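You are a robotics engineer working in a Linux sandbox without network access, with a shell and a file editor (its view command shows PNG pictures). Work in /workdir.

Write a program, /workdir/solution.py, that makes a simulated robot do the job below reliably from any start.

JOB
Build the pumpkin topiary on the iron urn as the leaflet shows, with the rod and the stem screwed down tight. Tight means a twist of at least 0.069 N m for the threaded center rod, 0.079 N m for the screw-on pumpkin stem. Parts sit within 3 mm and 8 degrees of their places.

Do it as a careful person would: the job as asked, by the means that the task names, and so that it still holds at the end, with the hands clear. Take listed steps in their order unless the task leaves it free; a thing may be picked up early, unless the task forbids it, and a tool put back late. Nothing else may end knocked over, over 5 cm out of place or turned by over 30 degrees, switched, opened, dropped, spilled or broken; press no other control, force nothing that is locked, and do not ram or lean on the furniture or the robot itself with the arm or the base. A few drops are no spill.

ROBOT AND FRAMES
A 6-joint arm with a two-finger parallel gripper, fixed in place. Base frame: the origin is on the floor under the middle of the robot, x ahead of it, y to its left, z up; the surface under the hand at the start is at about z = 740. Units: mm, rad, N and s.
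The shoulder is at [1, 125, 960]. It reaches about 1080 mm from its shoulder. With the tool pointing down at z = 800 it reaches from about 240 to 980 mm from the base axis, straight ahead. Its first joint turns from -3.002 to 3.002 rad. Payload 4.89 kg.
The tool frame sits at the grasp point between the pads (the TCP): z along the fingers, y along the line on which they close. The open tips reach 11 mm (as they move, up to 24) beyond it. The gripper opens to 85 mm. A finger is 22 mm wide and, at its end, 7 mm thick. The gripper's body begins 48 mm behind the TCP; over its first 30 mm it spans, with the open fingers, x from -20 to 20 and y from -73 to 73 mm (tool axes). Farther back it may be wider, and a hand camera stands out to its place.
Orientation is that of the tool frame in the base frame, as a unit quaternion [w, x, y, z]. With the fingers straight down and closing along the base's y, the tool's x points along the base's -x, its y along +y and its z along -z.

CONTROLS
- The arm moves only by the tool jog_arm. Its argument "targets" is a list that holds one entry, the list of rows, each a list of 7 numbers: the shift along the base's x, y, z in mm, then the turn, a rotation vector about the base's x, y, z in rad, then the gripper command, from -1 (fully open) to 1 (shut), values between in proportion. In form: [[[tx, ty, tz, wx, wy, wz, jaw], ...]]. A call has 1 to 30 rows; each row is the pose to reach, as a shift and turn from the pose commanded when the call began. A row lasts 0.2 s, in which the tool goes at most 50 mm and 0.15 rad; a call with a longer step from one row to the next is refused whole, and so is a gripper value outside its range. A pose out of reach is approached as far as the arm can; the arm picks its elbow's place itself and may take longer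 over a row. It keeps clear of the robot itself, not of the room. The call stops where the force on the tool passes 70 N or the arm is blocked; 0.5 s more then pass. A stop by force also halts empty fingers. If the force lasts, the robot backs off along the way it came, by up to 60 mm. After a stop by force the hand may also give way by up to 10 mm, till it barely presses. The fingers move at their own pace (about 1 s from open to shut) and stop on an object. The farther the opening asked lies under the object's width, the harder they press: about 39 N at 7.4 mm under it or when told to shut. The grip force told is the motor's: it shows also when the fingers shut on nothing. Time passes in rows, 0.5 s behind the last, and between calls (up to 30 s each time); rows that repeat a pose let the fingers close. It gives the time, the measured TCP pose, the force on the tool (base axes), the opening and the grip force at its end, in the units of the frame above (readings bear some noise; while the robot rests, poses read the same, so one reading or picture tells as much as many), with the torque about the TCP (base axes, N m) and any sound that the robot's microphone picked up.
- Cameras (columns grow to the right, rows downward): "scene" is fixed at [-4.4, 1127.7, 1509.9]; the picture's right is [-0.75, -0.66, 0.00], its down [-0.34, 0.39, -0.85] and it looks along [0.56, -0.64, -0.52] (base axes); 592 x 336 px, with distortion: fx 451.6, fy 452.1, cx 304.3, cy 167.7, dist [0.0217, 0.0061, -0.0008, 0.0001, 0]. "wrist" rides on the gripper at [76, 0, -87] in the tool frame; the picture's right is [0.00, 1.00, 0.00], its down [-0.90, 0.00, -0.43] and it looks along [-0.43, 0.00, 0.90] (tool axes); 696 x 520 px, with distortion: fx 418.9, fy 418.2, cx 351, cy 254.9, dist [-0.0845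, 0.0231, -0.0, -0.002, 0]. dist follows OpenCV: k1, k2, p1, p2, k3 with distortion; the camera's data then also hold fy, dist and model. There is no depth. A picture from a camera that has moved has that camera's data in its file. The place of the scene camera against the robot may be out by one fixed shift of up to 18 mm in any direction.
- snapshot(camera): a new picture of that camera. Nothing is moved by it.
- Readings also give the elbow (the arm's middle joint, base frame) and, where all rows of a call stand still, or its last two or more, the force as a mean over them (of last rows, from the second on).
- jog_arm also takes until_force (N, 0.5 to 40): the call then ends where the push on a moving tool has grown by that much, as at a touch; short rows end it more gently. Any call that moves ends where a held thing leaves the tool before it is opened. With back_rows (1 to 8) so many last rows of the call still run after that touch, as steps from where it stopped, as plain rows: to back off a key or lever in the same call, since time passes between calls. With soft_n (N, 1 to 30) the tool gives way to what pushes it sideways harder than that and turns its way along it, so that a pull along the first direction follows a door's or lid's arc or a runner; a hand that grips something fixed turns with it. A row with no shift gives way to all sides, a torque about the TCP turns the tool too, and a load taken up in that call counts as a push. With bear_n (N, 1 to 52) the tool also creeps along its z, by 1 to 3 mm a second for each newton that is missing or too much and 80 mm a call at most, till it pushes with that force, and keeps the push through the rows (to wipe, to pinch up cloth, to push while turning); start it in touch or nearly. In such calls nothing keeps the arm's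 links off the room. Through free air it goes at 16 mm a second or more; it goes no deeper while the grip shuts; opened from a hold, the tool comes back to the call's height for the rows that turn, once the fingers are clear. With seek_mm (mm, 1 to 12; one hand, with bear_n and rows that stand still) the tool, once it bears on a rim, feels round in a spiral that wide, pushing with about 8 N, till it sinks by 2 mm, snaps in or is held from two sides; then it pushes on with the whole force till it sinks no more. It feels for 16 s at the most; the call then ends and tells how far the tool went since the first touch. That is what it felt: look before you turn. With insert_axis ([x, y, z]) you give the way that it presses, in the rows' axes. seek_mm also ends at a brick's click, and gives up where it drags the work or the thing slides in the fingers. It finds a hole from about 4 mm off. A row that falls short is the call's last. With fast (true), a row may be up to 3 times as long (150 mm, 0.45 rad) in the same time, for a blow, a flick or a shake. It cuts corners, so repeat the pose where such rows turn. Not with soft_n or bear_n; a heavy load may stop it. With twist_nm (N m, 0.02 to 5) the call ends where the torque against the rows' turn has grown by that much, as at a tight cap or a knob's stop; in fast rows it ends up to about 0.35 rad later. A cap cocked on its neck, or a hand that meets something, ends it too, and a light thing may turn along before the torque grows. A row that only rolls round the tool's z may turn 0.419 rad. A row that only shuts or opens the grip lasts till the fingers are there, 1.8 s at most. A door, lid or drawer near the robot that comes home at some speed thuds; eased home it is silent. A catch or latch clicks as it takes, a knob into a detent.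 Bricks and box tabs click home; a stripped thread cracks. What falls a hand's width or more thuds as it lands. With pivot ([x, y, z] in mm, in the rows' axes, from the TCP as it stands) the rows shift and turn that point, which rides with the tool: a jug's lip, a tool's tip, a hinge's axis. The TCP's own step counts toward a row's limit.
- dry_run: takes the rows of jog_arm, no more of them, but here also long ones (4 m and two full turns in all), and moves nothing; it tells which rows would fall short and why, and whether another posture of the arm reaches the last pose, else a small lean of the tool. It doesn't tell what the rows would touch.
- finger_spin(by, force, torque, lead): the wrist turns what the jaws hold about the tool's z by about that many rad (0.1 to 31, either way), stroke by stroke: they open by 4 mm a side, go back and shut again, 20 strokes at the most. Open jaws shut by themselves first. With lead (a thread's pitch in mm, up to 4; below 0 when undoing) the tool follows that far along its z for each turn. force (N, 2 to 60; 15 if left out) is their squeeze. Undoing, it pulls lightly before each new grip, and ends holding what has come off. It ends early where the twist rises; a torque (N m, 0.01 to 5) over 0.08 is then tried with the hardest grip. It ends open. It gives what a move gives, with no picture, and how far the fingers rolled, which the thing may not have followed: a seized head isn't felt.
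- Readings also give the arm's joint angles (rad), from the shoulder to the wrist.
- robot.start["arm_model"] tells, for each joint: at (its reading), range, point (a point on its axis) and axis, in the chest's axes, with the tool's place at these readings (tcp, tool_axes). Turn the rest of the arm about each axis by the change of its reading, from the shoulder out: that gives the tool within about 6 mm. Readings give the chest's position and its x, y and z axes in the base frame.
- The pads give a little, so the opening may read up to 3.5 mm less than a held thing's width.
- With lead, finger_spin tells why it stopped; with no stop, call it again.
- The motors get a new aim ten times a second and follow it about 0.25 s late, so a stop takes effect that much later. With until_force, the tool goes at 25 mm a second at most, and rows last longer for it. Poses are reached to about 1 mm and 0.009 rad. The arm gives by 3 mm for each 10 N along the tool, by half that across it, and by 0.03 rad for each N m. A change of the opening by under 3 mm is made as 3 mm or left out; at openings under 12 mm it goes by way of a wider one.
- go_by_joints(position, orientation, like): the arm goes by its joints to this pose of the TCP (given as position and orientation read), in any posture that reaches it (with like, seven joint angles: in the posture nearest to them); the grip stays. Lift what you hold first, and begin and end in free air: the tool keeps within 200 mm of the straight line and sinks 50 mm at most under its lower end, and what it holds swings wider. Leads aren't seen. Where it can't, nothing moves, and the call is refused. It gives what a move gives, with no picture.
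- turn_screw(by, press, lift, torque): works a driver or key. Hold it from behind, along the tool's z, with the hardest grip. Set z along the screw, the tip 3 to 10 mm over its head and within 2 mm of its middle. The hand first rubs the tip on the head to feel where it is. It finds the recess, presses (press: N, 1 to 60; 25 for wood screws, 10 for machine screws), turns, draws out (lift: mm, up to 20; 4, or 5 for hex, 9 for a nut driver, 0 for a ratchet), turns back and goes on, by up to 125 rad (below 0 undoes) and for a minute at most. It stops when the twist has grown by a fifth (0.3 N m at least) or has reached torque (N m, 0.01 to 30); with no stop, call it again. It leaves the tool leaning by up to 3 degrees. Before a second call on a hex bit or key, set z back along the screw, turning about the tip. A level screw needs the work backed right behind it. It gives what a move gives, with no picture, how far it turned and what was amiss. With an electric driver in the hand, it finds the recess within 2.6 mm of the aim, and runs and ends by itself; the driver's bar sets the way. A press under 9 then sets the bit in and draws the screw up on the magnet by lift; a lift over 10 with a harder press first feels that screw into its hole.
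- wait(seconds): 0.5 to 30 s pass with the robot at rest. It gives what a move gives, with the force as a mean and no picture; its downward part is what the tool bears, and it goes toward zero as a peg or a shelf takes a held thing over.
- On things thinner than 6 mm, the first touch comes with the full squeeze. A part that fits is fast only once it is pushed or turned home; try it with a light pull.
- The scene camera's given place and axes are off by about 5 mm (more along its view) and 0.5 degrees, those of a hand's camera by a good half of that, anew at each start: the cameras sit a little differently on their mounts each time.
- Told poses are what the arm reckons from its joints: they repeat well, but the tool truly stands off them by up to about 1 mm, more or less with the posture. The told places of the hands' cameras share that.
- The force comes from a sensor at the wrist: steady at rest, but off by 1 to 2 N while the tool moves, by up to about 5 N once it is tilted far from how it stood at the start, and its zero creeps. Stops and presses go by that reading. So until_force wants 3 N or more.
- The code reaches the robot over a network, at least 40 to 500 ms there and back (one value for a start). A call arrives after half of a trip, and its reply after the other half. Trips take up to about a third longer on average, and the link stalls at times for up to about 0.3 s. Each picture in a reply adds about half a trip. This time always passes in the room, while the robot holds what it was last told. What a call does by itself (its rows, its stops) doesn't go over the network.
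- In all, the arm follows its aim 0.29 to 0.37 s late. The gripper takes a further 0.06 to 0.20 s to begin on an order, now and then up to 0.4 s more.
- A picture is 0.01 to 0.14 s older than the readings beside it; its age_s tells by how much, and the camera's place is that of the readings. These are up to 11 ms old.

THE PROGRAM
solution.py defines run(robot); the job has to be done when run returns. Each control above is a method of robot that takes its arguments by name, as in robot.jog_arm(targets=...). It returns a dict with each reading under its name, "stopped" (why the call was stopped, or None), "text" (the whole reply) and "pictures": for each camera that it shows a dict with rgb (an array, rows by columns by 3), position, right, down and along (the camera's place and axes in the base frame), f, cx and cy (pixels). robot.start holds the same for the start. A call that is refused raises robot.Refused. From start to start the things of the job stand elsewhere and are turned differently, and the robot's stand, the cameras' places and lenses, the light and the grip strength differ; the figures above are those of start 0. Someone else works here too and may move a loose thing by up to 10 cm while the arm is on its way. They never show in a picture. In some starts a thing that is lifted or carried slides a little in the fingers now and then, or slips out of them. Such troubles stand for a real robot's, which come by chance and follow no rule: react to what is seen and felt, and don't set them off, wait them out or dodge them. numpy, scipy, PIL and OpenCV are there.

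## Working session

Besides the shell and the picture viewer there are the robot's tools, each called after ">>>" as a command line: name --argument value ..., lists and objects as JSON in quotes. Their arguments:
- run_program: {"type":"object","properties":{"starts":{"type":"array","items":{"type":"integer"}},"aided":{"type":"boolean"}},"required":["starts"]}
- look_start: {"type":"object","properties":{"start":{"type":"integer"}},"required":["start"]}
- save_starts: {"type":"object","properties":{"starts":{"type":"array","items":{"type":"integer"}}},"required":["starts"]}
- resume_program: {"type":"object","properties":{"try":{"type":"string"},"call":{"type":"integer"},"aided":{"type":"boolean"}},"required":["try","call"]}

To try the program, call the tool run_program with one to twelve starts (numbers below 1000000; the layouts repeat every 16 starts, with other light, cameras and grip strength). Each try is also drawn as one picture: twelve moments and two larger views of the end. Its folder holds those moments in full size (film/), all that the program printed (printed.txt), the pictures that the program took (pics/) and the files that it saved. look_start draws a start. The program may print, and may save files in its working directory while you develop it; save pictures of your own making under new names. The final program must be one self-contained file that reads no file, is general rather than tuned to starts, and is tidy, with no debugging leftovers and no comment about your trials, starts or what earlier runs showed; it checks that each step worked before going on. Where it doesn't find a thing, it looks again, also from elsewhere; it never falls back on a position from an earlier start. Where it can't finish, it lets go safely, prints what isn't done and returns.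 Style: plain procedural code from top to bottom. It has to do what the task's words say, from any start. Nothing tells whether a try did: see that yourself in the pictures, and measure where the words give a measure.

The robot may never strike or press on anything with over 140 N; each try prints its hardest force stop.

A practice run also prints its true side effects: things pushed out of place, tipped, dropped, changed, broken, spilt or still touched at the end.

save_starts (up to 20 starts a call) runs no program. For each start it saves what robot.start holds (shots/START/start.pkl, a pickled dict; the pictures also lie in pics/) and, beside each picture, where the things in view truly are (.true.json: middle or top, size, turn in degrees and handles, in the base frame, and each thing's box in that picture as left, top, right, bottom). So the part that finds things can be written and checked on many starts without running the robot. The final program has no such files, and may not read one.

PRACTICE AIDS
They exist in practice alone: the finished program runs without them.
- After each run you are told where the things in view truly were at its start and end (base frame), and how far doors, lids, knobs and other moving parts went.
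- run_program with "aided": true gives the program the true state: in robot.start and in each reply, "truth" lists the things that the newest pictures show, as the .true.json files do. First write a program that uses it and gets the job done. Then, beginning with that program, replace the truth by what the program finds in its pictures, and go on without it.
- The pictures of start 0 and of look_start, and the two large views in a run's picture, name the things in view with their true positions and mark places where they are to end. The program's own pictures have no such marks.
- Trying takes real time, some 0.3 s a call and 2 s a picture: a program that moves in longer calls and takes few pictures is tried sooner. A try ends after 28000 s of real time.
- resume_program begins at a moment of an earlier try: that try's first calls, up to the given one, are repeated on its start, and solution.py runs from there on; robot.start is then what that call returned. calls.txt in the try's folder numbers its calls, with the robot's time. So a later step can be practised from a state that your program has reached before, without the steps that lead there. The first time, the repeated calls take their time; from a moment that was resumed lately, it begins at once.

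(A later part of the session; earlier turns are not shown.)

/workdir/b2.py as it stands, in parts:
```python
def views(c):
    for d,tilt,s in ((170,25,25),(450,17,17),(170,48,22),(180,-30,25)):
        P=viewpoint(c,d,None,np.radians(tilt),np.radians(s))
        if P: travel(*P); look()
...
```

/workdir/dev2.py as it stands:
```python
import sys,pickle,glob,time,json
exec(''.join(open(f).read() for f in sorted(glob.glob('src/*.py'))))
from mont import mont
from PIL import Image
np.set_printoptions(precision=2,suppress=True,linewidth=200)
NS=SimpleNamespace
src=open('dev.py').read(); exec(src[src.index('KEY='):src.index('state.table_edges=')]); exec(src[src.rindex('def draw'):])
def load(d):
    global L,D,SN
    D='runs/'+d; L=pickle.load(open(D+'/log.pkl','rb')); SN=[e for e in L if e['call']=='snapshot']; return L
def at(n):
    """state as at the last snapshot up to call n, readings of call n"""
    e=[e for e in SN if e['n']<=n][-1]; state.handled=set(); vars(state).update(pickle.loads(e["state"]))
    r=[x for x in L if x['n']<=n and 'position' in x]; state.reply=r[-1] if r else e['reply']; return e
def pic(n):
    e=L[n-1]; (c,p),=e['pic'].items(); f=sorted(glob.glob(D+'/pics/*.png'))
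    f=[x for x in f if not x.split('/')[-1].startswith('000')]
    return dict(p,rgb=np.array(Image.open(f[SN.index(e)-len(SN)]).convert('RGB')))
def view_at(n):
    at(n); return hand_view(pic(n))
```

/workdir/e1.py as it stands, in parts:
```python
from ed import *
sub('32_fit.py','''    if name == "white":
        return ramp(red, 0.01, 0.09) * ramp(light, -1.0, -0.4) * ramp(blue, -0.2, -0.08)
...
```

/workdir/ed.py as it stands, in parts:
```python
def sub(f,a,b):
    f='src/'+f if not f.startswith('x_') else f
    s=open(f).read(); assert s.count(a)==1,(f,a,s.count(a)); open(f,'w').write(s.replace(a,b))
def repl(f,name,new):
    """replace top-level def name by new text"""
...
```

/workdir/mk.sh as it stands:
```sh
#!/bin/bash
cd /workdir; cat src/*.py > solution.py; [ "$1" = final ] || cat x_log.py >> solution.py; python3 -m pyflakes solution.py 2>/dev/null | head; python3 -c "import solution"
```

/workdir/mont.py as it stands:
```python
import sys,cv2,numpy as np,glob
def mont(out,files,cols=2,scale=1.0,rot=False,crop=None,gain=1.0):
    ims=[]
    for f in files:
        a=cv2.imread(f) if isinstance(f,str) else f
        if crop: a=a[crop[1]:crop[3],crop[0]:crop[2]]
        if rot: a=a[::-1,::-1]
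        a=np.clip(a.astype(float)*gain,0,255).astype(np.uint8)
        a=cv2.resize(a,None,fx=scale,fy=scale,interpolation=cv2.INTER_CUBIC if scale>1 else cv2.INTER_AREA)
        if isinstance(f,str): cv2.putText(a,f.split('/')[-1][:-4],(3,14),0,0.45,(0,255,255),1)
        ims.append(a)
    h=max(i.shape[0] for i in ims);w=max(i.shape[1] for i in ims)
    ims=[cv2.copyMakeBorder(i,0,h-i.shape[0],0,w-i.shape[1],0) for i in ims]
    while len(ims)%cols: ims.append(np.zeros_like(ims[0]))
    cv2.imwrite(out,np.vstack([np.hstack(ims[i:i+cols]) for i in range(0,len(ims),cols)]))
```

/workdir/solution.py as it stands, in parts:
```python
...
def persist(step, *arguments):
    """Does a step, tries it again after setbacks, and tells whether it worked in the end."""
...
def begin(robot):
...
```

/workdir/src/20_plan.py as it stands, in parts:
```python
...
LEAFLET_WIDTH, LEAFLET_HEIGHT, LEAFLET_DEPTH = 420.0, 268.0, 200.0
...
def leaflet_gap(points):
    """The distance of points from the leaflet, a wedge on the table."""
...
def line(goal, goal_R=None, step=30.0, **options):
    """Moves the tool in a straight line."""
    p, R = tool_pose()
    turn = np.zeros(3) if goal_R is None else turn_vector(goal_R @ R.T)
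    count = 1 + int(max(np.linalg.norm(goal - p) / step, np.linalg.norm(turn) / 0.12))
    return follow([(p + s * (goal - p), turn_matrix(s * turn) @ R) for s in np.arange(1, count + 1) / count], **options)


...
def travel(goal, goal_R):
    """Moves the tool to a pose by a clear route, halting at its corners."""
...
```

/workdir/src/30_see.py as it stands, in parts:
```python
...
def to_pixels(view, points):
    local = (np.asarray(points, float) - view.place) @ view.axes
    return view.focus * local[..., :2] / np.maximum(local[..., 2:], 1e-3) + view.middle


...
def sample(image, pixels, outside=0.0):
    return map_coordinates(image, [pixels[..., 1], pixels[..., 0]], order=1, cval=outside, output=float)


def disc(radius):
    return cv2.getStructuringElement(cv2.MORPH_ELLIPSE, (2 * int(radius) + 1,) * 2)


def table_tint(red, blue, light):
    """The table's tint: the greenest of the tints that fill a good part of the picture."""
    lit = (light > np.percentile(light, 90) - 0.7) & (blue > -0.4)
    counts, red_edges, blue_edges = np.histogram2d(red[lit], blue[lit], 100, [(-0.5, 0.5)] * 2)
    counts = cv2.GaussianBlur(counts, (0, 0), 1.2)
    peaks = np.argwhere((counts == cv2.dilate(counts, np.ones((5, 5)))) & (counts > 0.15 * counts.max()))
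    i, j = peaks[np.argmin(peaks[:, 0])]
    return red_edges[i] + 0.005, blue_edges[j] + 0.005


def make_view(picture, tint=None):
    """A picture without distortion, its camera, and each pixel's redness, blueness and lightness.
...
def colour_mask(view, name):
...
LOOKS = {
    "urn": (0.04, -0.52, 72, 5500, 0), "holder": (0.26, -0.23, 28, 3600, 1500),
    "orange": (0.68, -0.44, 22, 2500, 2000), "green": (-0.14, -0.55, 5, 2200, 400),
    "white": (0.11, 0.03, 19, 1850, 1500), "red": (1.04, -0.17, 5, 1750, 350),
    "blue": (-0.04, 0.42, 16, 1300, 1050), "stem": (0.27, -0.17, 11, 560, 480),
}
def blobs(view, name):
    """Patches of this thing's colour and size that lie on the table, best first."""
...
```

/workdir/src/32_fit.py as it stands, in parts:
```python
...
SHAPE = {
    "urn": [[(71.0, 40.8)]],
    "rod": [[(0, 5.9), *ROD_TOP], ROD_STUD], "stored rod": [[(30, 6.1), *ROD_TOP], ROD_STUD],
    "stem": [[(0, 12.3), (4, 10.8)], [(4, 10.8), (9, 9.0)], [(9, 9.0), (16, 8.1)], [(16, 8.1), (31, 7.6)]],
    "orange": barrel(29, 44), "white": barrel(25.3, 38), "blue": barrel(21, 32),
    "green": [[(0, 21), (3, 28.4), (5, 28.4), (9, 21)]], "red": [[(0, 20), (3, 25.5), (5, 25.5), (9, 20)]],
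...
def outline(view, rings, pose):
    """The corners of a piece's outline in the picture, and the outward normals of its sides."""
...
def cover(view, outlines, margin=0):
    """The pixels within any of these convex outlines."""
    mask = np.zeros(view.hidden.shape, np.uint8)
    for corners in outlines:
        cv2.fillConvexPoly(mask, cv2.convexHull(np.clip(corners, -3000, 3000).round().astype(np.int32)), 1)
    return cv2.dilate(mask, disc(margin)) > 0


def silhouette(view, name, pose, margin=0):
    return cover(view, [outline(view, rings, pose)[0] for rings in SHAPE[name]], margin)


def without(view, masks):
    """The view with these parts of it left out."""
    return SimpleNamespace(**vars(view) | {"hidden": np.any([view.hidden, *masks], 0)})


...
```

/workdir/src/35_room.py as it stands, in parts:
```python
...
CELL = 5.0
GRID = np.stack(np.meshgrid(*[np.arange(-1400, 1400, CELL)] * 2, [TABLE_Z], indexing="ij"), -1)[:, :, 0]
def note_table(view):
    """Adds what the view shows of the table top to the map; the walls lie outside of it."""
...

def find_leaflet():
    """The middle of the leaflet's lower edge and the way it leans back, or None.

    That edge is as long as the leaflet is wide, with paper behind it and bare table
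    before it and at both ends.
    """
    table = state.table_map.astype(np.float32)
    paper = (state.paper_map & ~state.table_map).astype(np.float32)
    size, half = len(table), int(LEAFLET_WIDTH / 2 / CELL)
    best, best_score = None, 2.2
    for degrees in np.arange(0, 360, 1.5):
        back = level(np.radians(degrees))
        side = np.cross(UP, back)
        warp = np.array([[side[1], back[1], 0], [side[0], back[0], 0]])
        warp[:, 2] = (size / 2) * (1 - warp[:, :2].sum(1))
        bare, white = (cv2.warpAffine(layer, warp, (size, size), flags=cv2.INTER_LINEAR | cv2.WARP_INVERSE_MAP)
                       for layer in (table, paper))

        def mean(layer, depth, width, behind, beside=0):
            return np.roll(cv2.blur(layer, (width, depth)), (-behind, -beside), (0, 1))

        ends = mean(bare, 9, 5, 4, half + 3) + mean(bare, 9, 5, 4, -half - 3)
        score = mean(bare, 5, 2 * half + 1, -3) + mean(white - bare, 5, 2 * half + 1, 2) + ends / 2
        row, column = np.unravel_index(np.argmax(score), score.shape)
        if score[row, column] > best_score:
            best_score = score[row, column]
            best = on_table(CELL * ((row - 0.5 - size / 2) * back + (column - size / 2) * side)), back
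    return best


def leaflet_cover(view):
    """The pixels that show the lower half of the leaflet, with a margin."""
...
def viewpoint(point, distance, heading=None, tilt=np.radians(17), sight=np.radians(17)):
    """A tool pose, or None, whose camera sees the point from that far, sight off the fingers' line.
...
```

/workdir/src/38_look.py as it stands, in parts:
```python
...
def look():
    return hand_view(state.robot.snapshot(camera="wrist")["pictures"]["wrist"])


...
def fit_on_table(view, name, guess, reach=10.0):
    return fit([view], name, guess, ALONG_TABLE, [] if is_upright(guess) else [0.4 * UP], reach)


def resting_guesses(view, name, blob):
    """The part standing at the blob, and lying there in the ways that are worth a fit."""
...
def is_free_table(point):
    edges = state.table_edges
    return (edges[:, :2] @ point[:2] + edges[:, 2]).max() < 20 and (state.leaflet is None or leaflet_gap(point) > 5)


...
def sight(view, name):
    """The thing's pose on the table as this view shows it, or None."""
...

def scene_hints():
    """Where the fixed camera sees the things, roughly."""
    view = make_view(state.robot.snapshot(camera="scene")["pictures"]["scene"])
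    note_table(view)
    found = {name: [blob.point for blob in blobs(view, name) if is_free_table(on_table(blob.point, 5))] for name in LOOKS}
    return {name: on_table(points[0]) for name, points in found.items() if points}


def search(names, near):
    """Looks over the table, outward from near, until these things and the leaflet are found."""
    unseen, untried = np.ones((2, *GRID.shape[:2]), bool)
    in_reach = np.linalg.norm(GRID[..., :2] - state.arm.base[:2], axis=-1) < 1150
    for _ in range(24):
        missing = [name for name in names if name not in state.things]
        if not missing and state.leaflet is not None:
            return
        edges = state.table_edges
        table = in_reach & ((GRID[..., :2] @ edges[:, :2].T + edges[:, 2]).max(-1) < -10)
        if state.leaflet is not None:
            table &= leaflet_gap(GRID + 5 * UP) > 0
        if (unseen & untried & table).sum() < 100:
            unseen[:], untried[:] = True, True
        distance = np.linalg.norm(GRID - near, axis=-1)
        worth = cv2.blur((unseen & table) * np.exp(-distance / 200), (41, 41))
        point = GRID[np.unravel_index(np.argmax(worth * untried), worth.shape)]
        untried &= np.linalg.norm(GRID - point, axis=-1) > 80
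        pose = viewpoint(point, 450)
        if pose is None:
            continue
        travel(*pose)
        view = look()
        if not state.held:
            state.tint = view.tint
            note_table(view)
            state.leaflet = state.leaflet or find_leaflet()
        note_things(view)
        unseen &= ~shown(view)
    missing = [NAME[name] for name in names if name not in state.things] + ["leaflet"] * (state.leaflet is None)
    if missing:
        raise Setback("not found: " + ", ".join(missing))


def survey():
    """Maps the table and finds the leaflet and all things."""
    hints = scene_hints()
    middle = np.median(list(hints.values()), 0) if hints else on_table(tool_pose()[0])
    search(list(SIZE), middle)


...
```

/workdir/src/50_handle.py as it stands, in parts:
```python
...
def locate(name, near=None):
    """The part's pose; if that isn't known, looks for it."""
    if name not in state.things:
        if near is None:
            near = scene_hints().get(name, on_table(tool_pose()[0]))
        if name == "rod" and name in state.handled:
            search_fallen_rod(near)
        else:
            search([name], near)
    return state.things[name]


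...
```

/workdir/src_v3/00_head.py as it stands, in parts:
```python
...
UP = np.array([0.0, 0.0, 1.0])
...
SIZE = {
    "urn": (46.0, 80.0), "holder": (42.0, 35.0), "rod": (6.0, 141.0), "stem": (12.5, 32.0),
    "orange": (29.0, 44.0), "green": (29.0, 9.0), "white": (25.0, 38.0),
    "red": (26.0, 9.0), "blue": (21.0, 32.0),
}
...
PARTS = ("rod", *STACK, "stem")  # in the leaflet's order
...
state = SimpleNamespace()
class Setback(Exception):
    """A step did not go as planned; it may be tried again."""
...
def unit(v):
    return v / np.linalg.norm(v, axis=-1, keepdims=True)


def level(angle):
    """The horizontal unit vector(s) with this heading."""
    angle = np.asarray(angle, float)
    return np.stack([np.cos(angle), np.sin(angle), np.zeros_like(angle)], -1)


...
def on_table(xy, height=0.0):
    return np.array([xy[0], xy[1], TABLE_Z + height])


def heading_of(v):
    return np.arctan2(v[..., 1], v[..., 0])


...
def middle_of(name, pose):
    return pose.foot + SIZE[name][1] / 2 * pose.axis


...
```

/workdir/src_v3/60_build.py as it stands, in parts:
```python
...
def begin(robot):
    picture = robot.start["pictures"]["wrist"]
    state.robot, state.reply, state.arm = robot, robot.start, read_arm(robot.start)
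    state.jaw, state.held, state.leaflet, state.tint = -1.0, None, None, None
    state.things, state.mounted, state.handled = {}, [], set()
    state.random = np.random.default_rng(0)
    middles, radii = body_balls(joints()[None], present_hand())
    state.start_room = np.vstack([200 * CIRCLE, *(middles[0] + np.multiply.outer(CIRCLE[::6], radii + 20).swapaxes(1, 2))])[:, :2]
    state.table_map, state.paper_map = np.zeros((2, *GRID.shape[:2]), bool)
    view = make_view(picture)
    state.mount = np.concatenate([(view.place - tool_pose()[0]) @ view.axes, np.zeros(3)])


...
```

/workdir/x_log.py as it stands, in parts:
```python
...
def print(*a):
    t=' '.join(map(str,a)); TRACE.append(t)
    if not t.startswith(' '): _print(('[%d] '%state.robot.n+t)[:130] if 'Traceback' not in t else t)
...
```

View /workdir/v/a.png

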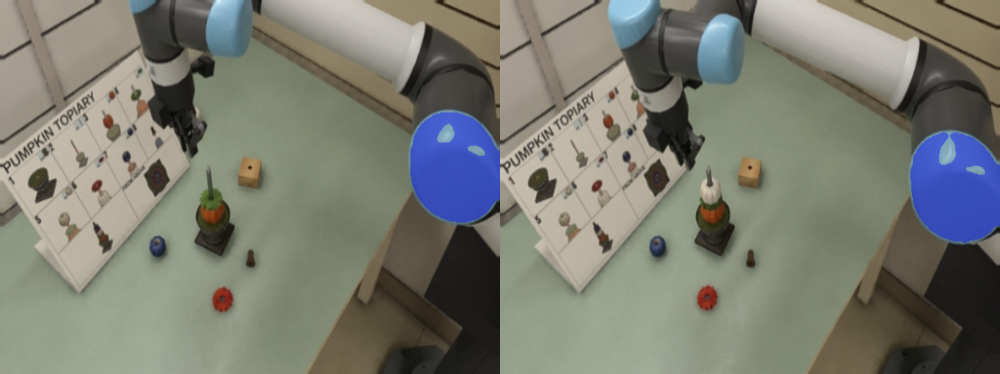

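```bash
cd /workdir && cat > /tmp/e.py <<'E'
from ed import *
sub('30_see.py','''    """The table's tint: the greenest of the tints that fill a good part of the picture."""
    lit = (light > np.percentile(light, 90) - 0.7) & (blue > -0.4)
''','''    """The table's tint: the greenest of the tints that fill a good part of the picture, the arm's blue aside."""
    lit = (light > np.percentile(light, 90) - 0.7) & (blue > -0.4) & (blue - red < 0.18)
''')
repl('38_look.py','scene_hints','''
def scene_view():
    return make_view(state.robot.snapshot(camera="scene")["pictures"]["scene"])


def hints_in(view):
    """Where the fixed camera's view shows the things, roughly."""
    found = {name: [blob.point for blob in blobs(view, name) if is_free_table(on_table(blob.point, 5))] for name in LOOKS}
    return {name: on_table(points[0]) for name, points in found.items() if points}
''')
sub('38_look.py','''    hints = scene_hints()
''','''    view = scene_view()
    note_table(view)
    hints = hints_in(view)
''')
sub('50_handle.py','scene_hints().get(','hints_in(scene_view()).get(')
E
PYTHONPATH=. python3 /tmp/e.py; grep -n scene_hints src/* x_*.py; cat > /tmp/a.py <<'E'
exec(open('dev2.py').read())
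ims=[]
for d,name,ns in (('036_start72','white',(233,236,243,246)),('036_start80','stem',(471,474,477)),('036_start77','stem',(450,453))):
    load(d)
    for n in ns:
        if L[n-1]['call']!='snapshot': print(n,'no snap'); continue
        v=view_at(n); t=[t for t in L[n-1]['truth'] if name in t['name']]
        if not t: print(n,'no truth'); continue
        t=t[0]; p=sight(v,name)
        print(d,n,t['centre'],t['tilt'],'dist %.0f'%np.linalg.norm(v.place-t['centre']),[(round(b.size,2),round(b.around,2)) for b in blobs(v,name)],p and (middle_of(name,p),p.axis,p.match,p.seen))
        c=to_pixels(v,t['centre']).astype(int); im=v.rgb.astype(np.uint8).copy(); im[cv2.morphologyEx(colour_mask(v,name),cv2.MORPH_GRADIENT,disc(1))>0]=(255,0,255)
        im=np.pad(im,((200,200),(200,200),(0,0)))[c[1]+200-140:c[1]+200+140,c[0]+200-140:c[0]+200+140].copy(); cv2.putText(im,str(n),(3,14),0,0.5,(255,255,0)); ims.append(im)
ims=(ims+[ims[0]*0]*10)[:10]
Image.fromarray(np.vstack([np.hstack(ims[:5]),np.hstack(ims[5:])])).save('v/a.png')
E
python3 /tmp/a.py
```

```text
036_start72 233 [885.0, 272.0, 765.0] 90 dist 540 [] (array([874.11, 270.3 , 766.  ]), array([0.85, 0.18, 0.49]), np.float64(1.0), np.float64(0.6125))
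036_start72 236 [885.0, 272.0, 765.0] 90 dist 274 [] None
036_start72 243 [885.0, 272.0, 765.0] 90 dist 531 [(np.float64(1.06), np.float64(0.43))] (array([882.38, 273.56, 765.  ]), array([-0.85,  0.53,  0.  ]), np.float64(0.6956521739130435), np.float64(0.6052631578947368))
036_start72 246 [885.0, 272.0, 765.0] 90 dist 274 [] None
036_start80 471 [505.0, 174.0, 750.0] 98 dist 434 [(np.float64(1.0), np.float64(1.0)), (np.float64(1.3), np.float64(0.65))] (array([505.68, 174.26, 750.1 ]), array([ 0.51,  0.85, -0.14]), np.float64(1.0), np.float64(1.0))
036_start80 474 [505.0, 174.0, 750.0] 98 dist 155 [(np.float64(1.26), np.float64(1.0)), (np.float64(0.48), np.float64(0.31))] None
036_start80 477 [505.0, 174.0, 750.0] 98 dist 433 [(np.float64(1.02), np.float64(1.0))] (array([505.82, 173.98, 750.1 ]), array([ 0.51,  0.85, -0.14]), np.float64(1.0), np.float64(1.0))
036_start77 450 [676.0, 33.0, 756.0] 180 dist 434 [(np.float64(0.84), np.float64(1.0)), (np.float64(1.46), np.float64(0.66))] (array([674.95,  34.37, 756.  ]), array([0., 0., 1.]), np.float64(1.0), np.float64(1.0))
036_start77 453 [676.0, 33.0, 756.0] 180 dist 193 [(np.float64(1.03), np.float64(1.0))] (array([670.98,  34.07, 756.  ]), array([0., 0., 1.]), np.float64(0.9534883720930233), np.float64(1.0))
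```

View /workdir/v/a.png

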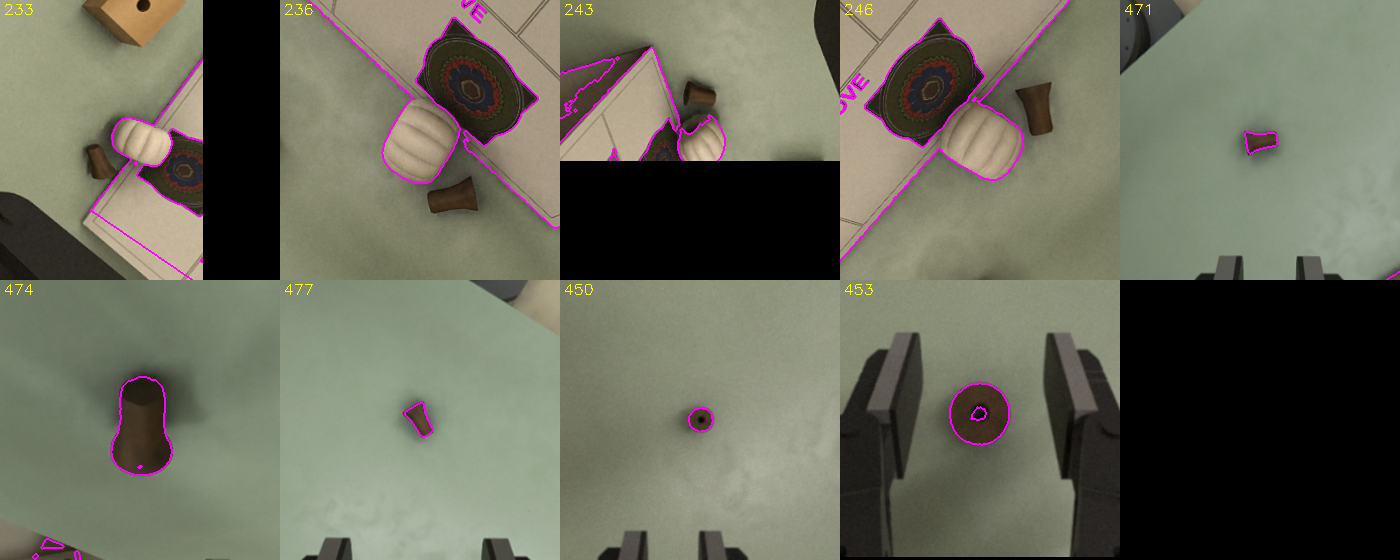

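```bash
cd /workdir && cat > /tmp/a.py <<'E'
exec(open('dev2.py').read())
ims=[]
load('036_start80'); v=view_at(474); name='stem'; b=blobs(v,name)[0]
known=state.things['stem']
for g in resting_guesses(v,name,b)+[known]:
    p=fit_on_table(v,name,g); print(middle_of(name,g),g.axis,'->',middle_of(name,p),p.axis,p.match,p.seen)
    im=v.rgb.astype(np.uint8).copy()
    for rings in SHAPE[name]: cv2.polylines(im,[outline(v,rings,p)[0].round().astype(np.int32)],True,(255,0,0),1)
    for x,y in p.edges.round().astype(int): im[y,x]=(255,255,0)
    c=to_pixels(v,middle_of(name,known)).astype(int); ims.append(cv2.resize(im[c[1]-70:c[1]+70,c[0]-70:c[0]+70],None,fx=2.5,fy=2.5))
load('036_start72'); v=view_at(236); name='white'
bowl = cover(v, [outline(v, [(35, 25), (70, 47), (77, 47)], state.things["urn"])[0]])
others = [other for other in PARTS if other != name and other in state.things]
w = without(v, [bowl, leaflet_cover(v)] + [silhouette(v, other, state.things[other], 1) for other in others])
print([(b.size,b.around,b.point,is_free_table(on_table(b.point,5))) for b in blobs(w,name)],state.leaflet)
im=v.rgb.astype(np.uint8).copy(); im[w.hidden]//=2; c=to_pixels(v,[885,272,765]).astype(int); ims.append(cv2.resize(im[c[1]-70:c[1]+70,c[0]-70:c[0]+70],None,fx=2.5,fy=2.5))
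Image.fromarray(np.hstack(ims)).save('v/a.png')
E
python3 /tmp/a.py
```

```text
[503.6  170.89 756.  ] [0. 0. 1.] -> [506.5  175.44 756.  ] [0. 0. 1.] 0.3148148148148148 1.0
[502.88 169.69 750.1 ] [ 0.5   0.86 -0.14] -> [504.81 173.02 750.1 ] [ 0.52  0.85 -0.14] 1.0 1.0
[505.68 174.26 750.1 ] [ 0.51  0.85 -0.14] -> [504.81 173.01 750.1 ] [ 0.52  0.85 -0.14] 1.0 1.0
[] (array([917.47, 357.47, 740.  ]), array([ 1.  , -0.05,  0.  ]))
```

View /workdir/v/a.png

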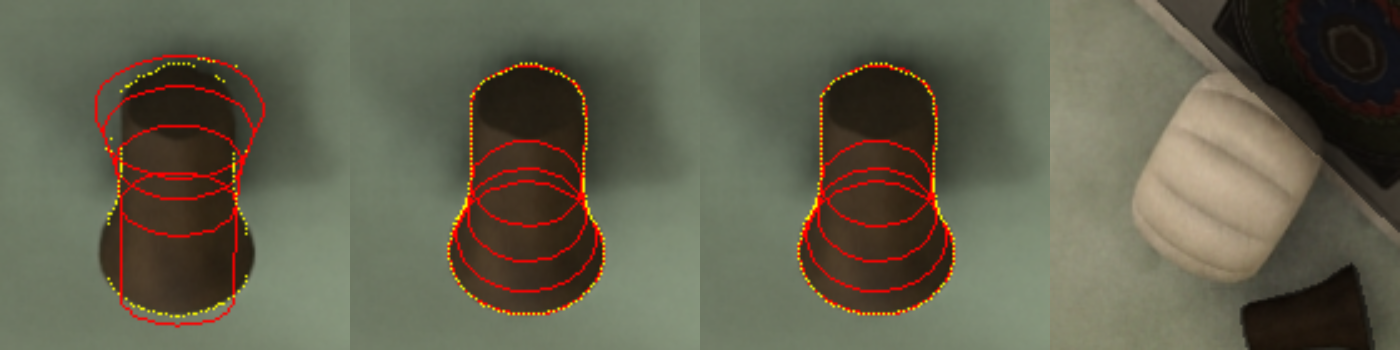

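```bash
cd /workdir && cat > /tmp/a.py <<'E'
exec(open('dev2.py').read())
ims=[]
for d,n,name in (('036_start80',474,'stem'),('036_start72',236,'white')):
    load(d); v=view_at(n)
    bowl = cover(v, [outline(v, [(35, 25), (70, 47), (77, 47)], state.things["urn"])[0]])
    others = [other for other in PARTS if other != name and other in state.things]
    w = without(v, [bowl, leaflet_cover(v)] + [silhouette(v, other, state.things[other], 1) for other in others])
    print([(o,round(float((state.things[o].foot-v.place)@v.axes[:,2])),round(silhouette(v,o,state.things[o]).mean(),2)) for o in others],bowl.mean())
    im=v.rgb.astype(np.uint8).copy(); im[w.hidden]//=2; im[colour_mask(w,name)>0]=(255,0,255); ims.append(im)
Image.fromarray(np.hstack(ims)).save('v/a.png')
E
python3 /tmp/a.py
```

```text
[('rod', -113, np.float64(0.0)), ('orange', -113, np.float64(0.0)), ('green', -130, np.float64(0.0)), ('white', -133, np.float64(1.0)), ('red', -148, np.float64(0.0)), ('blue', -151, np.float64(0.0))] 0.0
[('rod', 260, np.float64(0.0)), ('orange', 260, np.float64(0.0)), ('green', 217, np.float64(0.0)), ('red', 278, np.float64(0.0)), ('blue', 313, np.float64(0.0)), ('stem', 287, np.float64(0.0))] 0.0
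```

View /workdir/v/a.png

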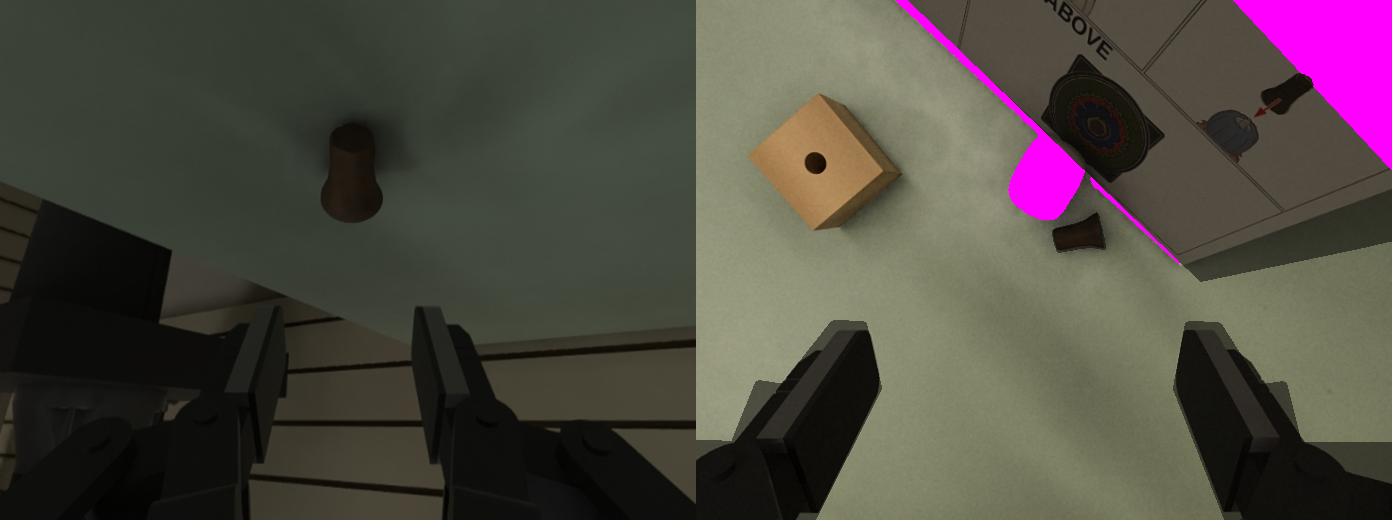

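```bash
cd /workdir && cat > /tmp/a.py <<'E'
exec(open('dev2.py').read())
out=[]
for d in sorted(glob.glob('runs/029_*')+glob.glob('runs/03[3-6]_*')):
    load(d[5:]); st=pickle.loads(SN[-1]['state']); m,b=st['leaflet']
    t=[t for e in L for t in e.get('truth') or [] if 'leaflet' in t['name']]
    if not t: continue
    t=t[0]; tb=level(np.radians(t['turn']+90)); off=np.array(t['centre'])-m
    # measure the real edge in wrist pictures of the search
    es=[]
    for e in SN[:12]:
        if 'wrist' not in e['pic'] or 'urn' not in pickle.loads(e['state'])['things']: continue
        v=view_at(e['n']); s=np.arange(-25,25.1,0.5)
        for y in (-150,-75,0,75,150):
            P=on_table(t['centre'])-100*tb+y*np.cross(UP,tb)+s[:,None]*tb
            px=to_pixels(v,P); pr=sample(v.red,px,np.nan)
            if np.isnan(pr).any() or sample(v.hidden.view(np.uint8),px).max()>0 or ((P-v.place)@v.axes[:,2]).min()<50: continue
            if abs(pr[:8].mean())<0.04 and pr.max()>0.08: es.append(s[np.argmax(pr>0.05)]-100)
    out.append((off@tb,off@np.cross(UP,tb),np.degrees(np.cross(tb,b)[2]),np.median(es) if es else np.nan))
out=np.array(out); print(t); print(out.T.round(0))
E
python3 /tmp/a.py
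```

```text
Traceback (most recent call last):
  File "/tmp/a.py", line 7, in <module>
    t=t[0]; tb=level(np.radians(t['turn']+90)); off=np.array(t['centre'])-m
                                ~^^^^^^^^
KeyError: 'turn'
```

```bash
cd /workdir && python3 -c "
import pickle
L=pickle.load(open('runs/036_start72/log.pkl','rb'))
print([t for e in L for t in e.get('truth') or [] if 'leaflet' in t['name']][0])"
```

```text
{'name': 'topiary leaflet', 'centre': [1004.0, 366.0, 873.0], 'size': [420.0, 193.0, 265.0], 'yaw': -92.0, 'tilt': 0, 'foot_top_z': [740.0, 1005.0]}
```

```bash
cd /workdir && sed -i "s/t\['turn'\]/t['yaw']/" /tmp/a.py && python3 /tmp/a.py
```

```text
{'name': 'topiary leaflet', 'centre': [975.0, -451.0, 873.0], 'size': [420.0, 193.0, 265.0], 'yaw': -130.0, 'tilt': 0, 'foot_top_z': [740.0, 1005.0]}
[[  89.   84.   89.   94.   99.   95.   95.  102.   96.   90.  103.   96.   95.  101.   92.   95.  107.  102.  107.  113.   -9.   97.   98.  106.   94.   94.   93.   92.  100.   86.   96.  101.
    99.   99.   86.   96.   97.   92.   93.   84.   93.   87.]
 [  -1.   -6.   20.   -2.   -5.    1.   -1.   -0.    2.    8.   -2.   25.    9.   20.  -23.    5.   13.    5.    7.   -9.  294.    1.   -2.    6.  -12.  -13.   -3.    8.   -1.   12.   12.  -10.
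     7.    5.   12.   12.   12.    2.    4.   -6.   -2.   15.]
 [   0.   -3.    1.   -0.   -1.   -1.    0.    2.    0.   -0.    3.   -3.    0.    2.    0.    1.    3.   -2.    5.   -7.   45.    3.   -0.    2.   -0.    0.   -0.    0.    0.   -1.    0.    1.
     0.   -3.   -1.    0.    0.    0.   -0.    0.   -0.   -0.]
 [ -95.  -96.  -94.  -94.  -94.  -96.  -95.  -95.  -98.  -92.  -92.  -92.  -88.  -99.  -95.  -96.  -96.  -98.  -96.  -93.  -90.  -92.  -96.  -98.  -94.  -92.  -93.  -96.  -94. -100.  -96.  -93.
   -98.  -94. -100.  -96.  -96.  -98.  -94.  -88.  -94.  -83.]]
```

```bash
cd /workdir && cat > /tmp/a.py <<'E'
exec(open('dev2.py').read())
for d in sorted(glob.glob('runs/02[6-9]_*')+glob.glob('runs/03[0-6]_*')):
    try: load(d[5:]); st=pickle.loads(SN[-1]['state']); m,b=st['leaflet']
    except Exception as e: continue
    t=[t for e in L for t in e.get('truth') or [] if 'leaflet' in t['name']]
    if not t: continue
    t=t[0]; tb=level(np.radians(t['yaw']+90)); off=np.array(t['centre'])-m
    a=np.degrees(np.arcsin(np.cross(tb,b)[2]))
    first=[e['n'] for e in SN if pickle.loads(e['state'])['leaflet'] is not None][0]
    if abs(off@tb-96.5)>12 or abs(a)>3.5 or abs(off@np.cross(UP,tb))>22: print(d,int(d.split('start')[1])%16,round(off@tb-96.5),round(off@np.cross(UP,tb)),round(a),'views before',len([e for e in SN if e['n']<first]))
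E
python3 /tmp/a.py
```

```text
runs/029_start17 1 -13 -6 -3 views before 2
runs/029_start28 12 -1 25 -4 views before 2
runs/030_start34 2 10 16 4 views before 2
runs/030_start37 5 -13 3 -1 views before 2
runs/031_start45 13 -12 8 2 views before 2
runs/031_start48 0 3 4 5 views before 2
runs/033_start57 9 -5 -23 0 views before 2
runs/034_start61 13 10 7 5 views before 2
runs/034_start62 14 16 -9 -8 views before 2
runs/034_start63 15 -105 294 52 views before 2
runs/036_start80 0 -13 -6 0 views before 2
```

```bash
cd /workdir && cat > t_leaf.py <<'E'
exec(open('dev2.py').read())
def maps(d,upto=None):
    load(d); state.handled=set(); state.table_map,state.paper_map=np.zeros((2,*GRID.shape[:2]),bool); out=[]
    for e in SN:
        if 'survey' not in e['stack'] and 'calibrate' not in e['stack']: break
        tm,pm=state.table_map,state.paper_map
        v=view_at(e['n']) if 'wrist' in e['pic'] else make_view(pic(e['n']))
        state.start_room=pickle.loads(SN[1]['state'])['start_room']
        state.table_map,state.paper_map=np.zeros((2,*GRID.shape[:2]),bool); note_table(v); out.append((e,v,state.table_map,state.paper_map))
    return out
if __name__=='__main__':
  rows=[]
  for d in sys.argv[1:]:
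    M=maps(d); st=pickle.loads(SN[-1]['state']); m,b=st['leaflet']
    t=[t for e in L for t in e.get('truth') or [] if 'leaflet' in t['name']][0]; tb=level(np.radians(t['yaw']+90))
    def show(T,P):
        im=np.zeros((*T.shape,3),np.uint8); im[P]=(220,220,220); im[T]=(60,120,60)
        for mm,bb,col in ((m,b,(255,0,0)),(on_table(t['centre'])-96.5*tb,tb,(0,0,255))):
            a,c=[((mm+s*210*np.cross(UP,bb))[:2][::-1]+1400)/5 for s in (-1,1)]; cv2.line(im,tuple(a.round().astype(int).tolist()),tuple(c.round().astype(int).tolist()),col,1)
        c=((np.array(t['centre'][:2])+1400)/5).astype(int); return cv2.resize(np.pad(im,((100,100),(100,100),(0,0)))[c[0]:c[0]+160,c[1]+20:c[1]+180],None,fx=2,fy=2,interpolation=0)
    print(d,[e['stack'][-4:-1] for e,*_ in M][:4],len(M))
    rows.append(np.hstack([cv2.resize(M[0][1].rgb.astype(np.uint8),(400,320)),show(*M[0][2:]),cv2.resize(M[1][1].rgb.astype(np.uint8),(400,320)),show(*M[1][2:])]))
  Image.fromarray(np.vstack(rows)).save('v/a.png')
E
python3 t_leaf.py 034_start63 034_start62 031_start48
```

```text
034_start63 [['attempt', 'g', 'survey'], ['survey', 'g', 'search'], ['survey', 'g', 'search'], ['attempt', 'g', 'calibrate']] 9
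034_start62 [['attempt', 'g', 'survey'], ['survey', 'g', 'search'], ['survey', 'g', 'search'], ['survey', 'g', 'search']] 10
031_start48 [['attempt', 'g', 'survey'], ['survey', 'g', 'search'], ['survey', 'g', 'search'], ['survey', 'g', 'search']] 10
```

View /workdir/v/a.png

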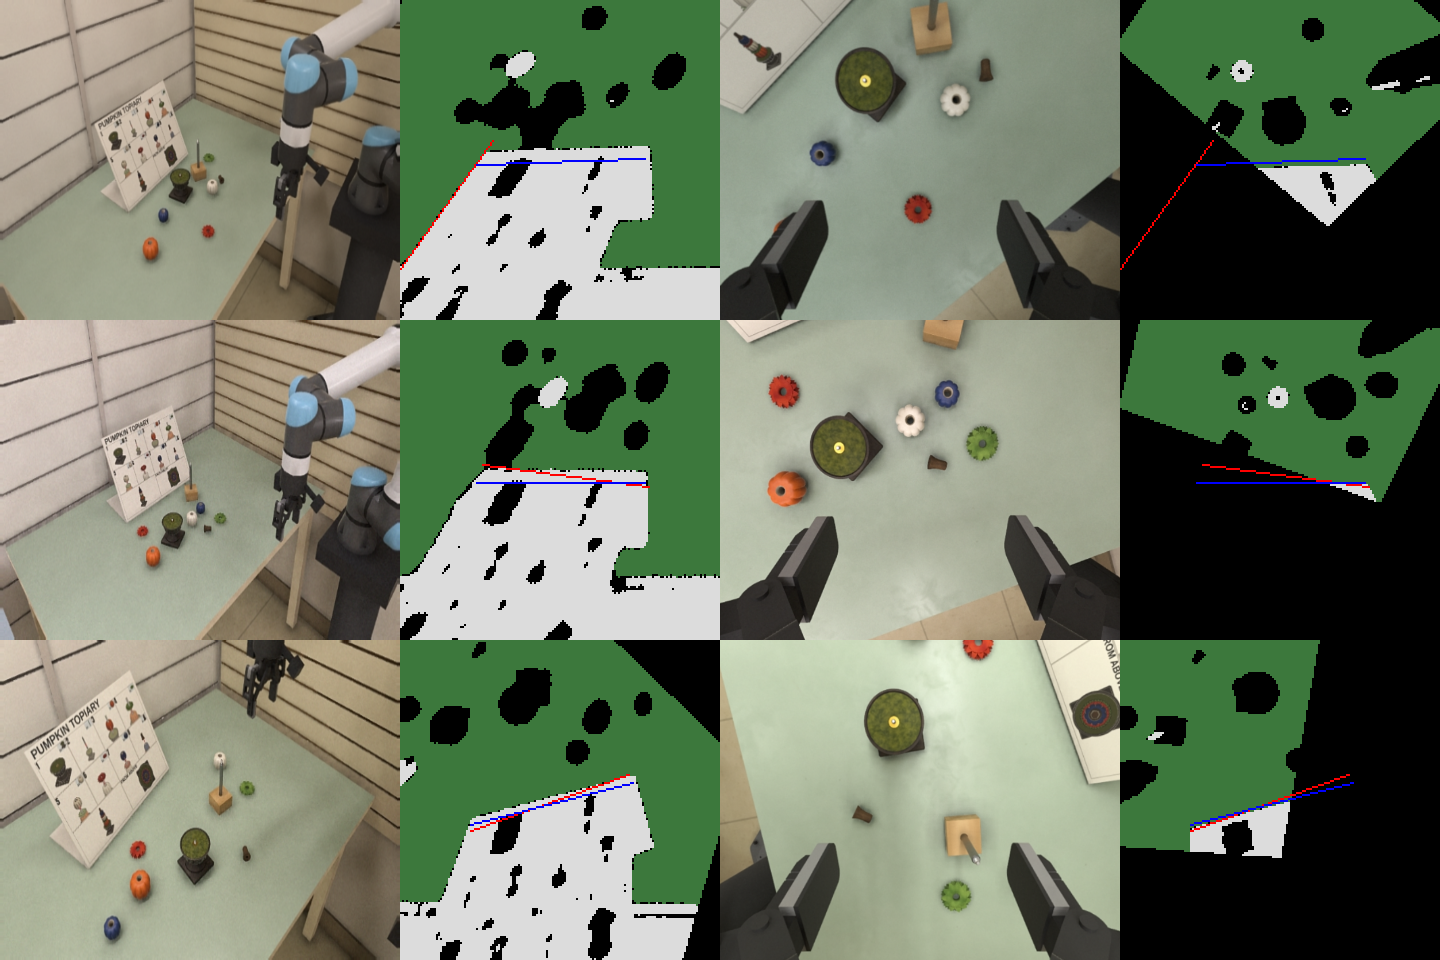

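```bash
cd /workdir && cat > /tmp/e.py <<'E'
from ed import *
repl('35_room.py','note_table','''
def cells_in(view, mask):
    """The cells of the map that the view shows within this mask."""
    facing = unit(GRID - view.place) @ view.axes[:, 2] > 0.6
    return facing & (sample(mask.astype(np.uint8), to_pixels(view, GRID)) > 0.5)


def table_cells(view):
    """The cells in which the view shows the table top: the largest patch of its colour."""
    labels = cv2.connectedComponents(cv2.morphologyEx(view.table, cv2.MORPH_OPEN, disc(3)))[1]
    return cells_in(view, labels == 1 + np.argmax(np.bincount(labels.ravel(), minlength=2)[1:]))


def note_table(view):
    """Adds what the view shows of the table top to the map; the walls lie outside of it."""
    state.table_map |= table_cells(view)
    rim = cv2.convexHull(GRID[state.table_map][:, :2].astype(np.float32))[:, 0]
    state.room = ConvexHull(np.vstack([rim, state.start_room])).equations
    state.table_edges = ConvexHull(rim).equations
''')
repl('35_room.py','find_leaflet','''
def find_leaflet(views):
    """The middle of the leaflet's lower edge, the way it leans back, and how well the views show it (0 to 1).

    That edge is as long as the leaflet is wide, with paper behind it and bare table
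    before it and at both ends.
    """
    table = np.any([table_cells(view) for view in views], 0)
    paper = np.any([cells_in(view, colour_mask(view, "white")) for view in views], 0) & ~table
    size, half = len(table), int(LEAFLET_WIDTH / 2 / CELL)

    def mean(layer, depth, width, behind, beside=0):
        return np.roll(cv2.blur(layer, (width, depth)), (-behind, -beside), (0, 1))

    found = []
    for back in level(np.radians(np.arange(0, 360))):
        side = np.cross(UP, back)
        warp = np.array([[side[1], back[1], 0], [side[0], back[0], 0]])
        warp[:, 2] = (size / 2) * (1 - warp[:, :2].sum(1))
        bare, white = (cv2.warpAffine(layer.astype(np.float32), warp, (size, size),
                                      flags=cv2.INTER_LINEAR | cv2.WARP_INVERSE_MAP) for layer in (table, paper))
        ends = mean(bare, 9, 5, 4, half + 3) + mean(bare, 9, 5, 4, -half - 3)
        score = (mean(bare, 5, 2 * half + 1, -3) + mean(white - bare, 5, 2 * half + 1, 2) + ends / 2) / 3
        row, column = np.unravel_index(np.argmax(score), score.shape)
        middle = on_table(CELL * ((row - 0.5 - size / 2) * back + (column - size / 2) * side))
        found.append((middle, back, score[row, column]))
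    return max(found, key=lambda guess: guess[2])
''')
sub('32_fit.py','''    for corners in outlines:
        cv2.fillConvexPoly(mask, cv2.convexHull(np.clip(corners, -3000, 3000).round().astype(np.int32)), 1)
''','''    for corners in outlines:
        if np.abs(corners).max() < 1e5:  # else it is behind the camera
            cv2.fillConvexPoly(mask, cv2.convexHull(corners.round().astype(np.int32)), 1)
''')
s=open('src/38_look.py').read()
s=s.replace('until these things and the leaflet are found','until these things are found')
s=s.replace('''        missing = [name for name in names if name not in state.things]
        if not missing and state.leaflet is not None:
            return
''','''        if all(name in state.things for name in names):
            return
''')
s=s.replace('''        if state.leaflet is not None:
            table &= leaflet_gap(GRID + 5 * UP) > 0
''','''        table &= leaflet_gap(GRID + 5 * UP) > 0
''')
s=s.replace('''            state.tint = view.tint
            note_table(view)
            state.leaflet = state.leaflet or find_leaflet()
''','''            note_table(view)
''')
s=s.replace(''' + ["leaflet"] * (state.leaflet is None)''','')
open('src/38_look.py','w').write(s)
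repl('38_look.py','survey','''
def measure_leaflet(scene):
    """Finds the leaflet with the hand camera, starting where the fixed camera shows it."""
    views, (middle, back, _) = [], find_leaflet([scene])
    for count in range(8):
        spot = on_table(middle - 70 * back + state.random.normal(0, 20 * count, 3))
        pose = viewpoint(spot, 470, heading_of(back))
        if pose is None:
            continue
        travel(*pose)
        views.append(look())
        state.tint = views[0].tint
        note_table(views[-1])
        *edge, score = find_leaflet(views)
        if score > 0.86:
            state.leaflet = edge
            return
        if score > 0.4:
            middle, back = edge
    raise Setback("not found: leaflet")


def survey():
    """Maps the table and finds the leaflet and all things."""
    view = scene_view()
    note_table(view)
    measure_leaflet(view)
    hints = hints_in(view)
    search(list(SIZE), np.median(list(hints.values()), 0) if hints else state.leaflet[0])
''')
sub('38_look.py','''< 20 and (state.leaflet is None or leaflet_gap(point) > 5)''','''< 20 and leaflet_gap(point) > 5''')
sub('60_build.py','''    state.table_map, state.paper_map = np.zeros((2, *GRID.shape[:2]), bool)
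''','''    state.table_map = np.zeros(GRID.shape[:2], bool)
''')
E
PYTHONPATH=. python3 /tmp/e.py; cat > /tmp/a.py <<'E'
exec(open('dev2.py').read())
from multiprocessing import Pool
def job(d):
    try: load(d[5:])
    except Exception: return ''
    t=[t for e in L for t in e.get('truth') or [] if 'leaflet' in t['name']]
    if not t or 'scene' not in SN[0]['pic']: return ''
    t=t[0]; tb=level(np.radians(t['yaw']+90)); state.handled=set()
    t0=time.time(); m,b,s=find_leaflet([make_view(pic(SN[0]['n']))]); t0=time.time()-t0
    off=np.array(t['centre'])-m
    return '%s:%.2f(%d,%d,%d)'%(d.split('start')[1],s,off@tb-96.5,off@np.cross(UP,tb),np.degrees(np.arctan2(np.cross(tb,b)[2],tb@b)))
ds={d.split('start')[1]:d for d in sorted(glob.glob('runs/02[6-9]_*')+glob.glob('runs/03[0-6]_*'))}
with Pool(2) as P: print(' '.join(P.map(job,ds.values())))
E
time python3 /tmp/a.py
```

```text
21:0.87(13,10,0) 38:0.81(-4,13,0) 4:0.80(10,19,0)  16:0.83(-2,-1,0) 17:0.80(-13,-6,0) 18:0.84(-7,16,0) 19:0.83(0,-4,0) 20:0.80(2,-10,0) 22:0.80(1,3,0) 23:0.81(-1,-6,0) 24:0.82(6,-4,0) 25:0.76(20,17,0) 26:0.81(3,4,1) 27:0.86(14,-3,0) 28:0.86(8,23,-1) 32:0.84(-2,-11,0) 33:0.85(13,-7,-1) 34:0.89(18,22,-1) 35:0.83(-4,10,0) 36:0.85(18,4,0) 37:0.81(-13,-1,-2) 39:0.82(3,-6,0) 40:0.84(9,6,-1) 41:0.84(15,-3,0) 42:0.89(2,0,0) 43:0.90(-1,-4,0) 44:0.89(-8,-17,0) 45:0.80(-10,3,0) 46:0.85(-4,7,0) 47:0.83(-6,7,-1) 48:0.86(18,-3,0) 49:0.84(-3,-11,0) 50:0.88(-7,-5,0) 51:0.83(5,-9,0) 52:0.81(-9,9,0) 53:0.91(-6,-3,0) 54:0.90(-9,8,0) 55:0.89(3,13,0) 56:0.84(13,25,0) 57:0.84(2,-21,-1) 58:0.81(12,4,0) 59:0.83(18,20,0) 60:0.90(16,2,0) 61:0.90(21,-5,0) 62:0.84(31,-3,0) 63:0.82(34,-13,0) 64:0.83(7,-6,0) 65:0.87(8,-1,1) 66:0.81(13,5,0) 67:0.85(-4,-9,0) 68:0.84(12,-10,0) 69:0.85(-1,1,0) 70:0.89(16,13,0) 71:0.84(8,-1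,0) 72:0.88(-10,11,-1) 73:0.88(5,12,0) 74:0.87(7,-10,0) 75:0.88(1,14,0) 76:0.82(11,7,0) 77:0.80(-1,14,-1) 78:0.84(-4,2,0) 79:0.85(-1,7,-1) 80:0.84(-14,-3,0) 81:0.79(6,-1,0) 82:0.86(-7,16,0)
real	0m59.251s
user	1m51.308s
sys	0m1.597s
```

```bash
cd /workdir && sed -i 's/if score > 0.86:/if score > 0.78:/' src/38_look.py && cat > x_leaf.py <<'E'

_fl=find_leaflet
def find_leaflet(views):
    m,b,s=_fl(views); t=[t for t in (state.robot.truth or [])+state.robot.start['truth'] if 'leaflet' in t['name']][0]
    tb=level(np.radians(t['yaw']+90)); off=np.array(t['centre'])-m
    print('L%d %.2f(%d,%d,%.1f)'%(len(views),s,off@tb-96.5,off@np.cross(UP,tb),np.degrees(np.arctan2(np.cross(tb,b)[2],tb@b))))
    return m,b,s
def _run(robot):
    begin(robot); persist(survey)
E
./mk.sh && cat x_leaf.py >> solution.py
```

```text
(no output)
```

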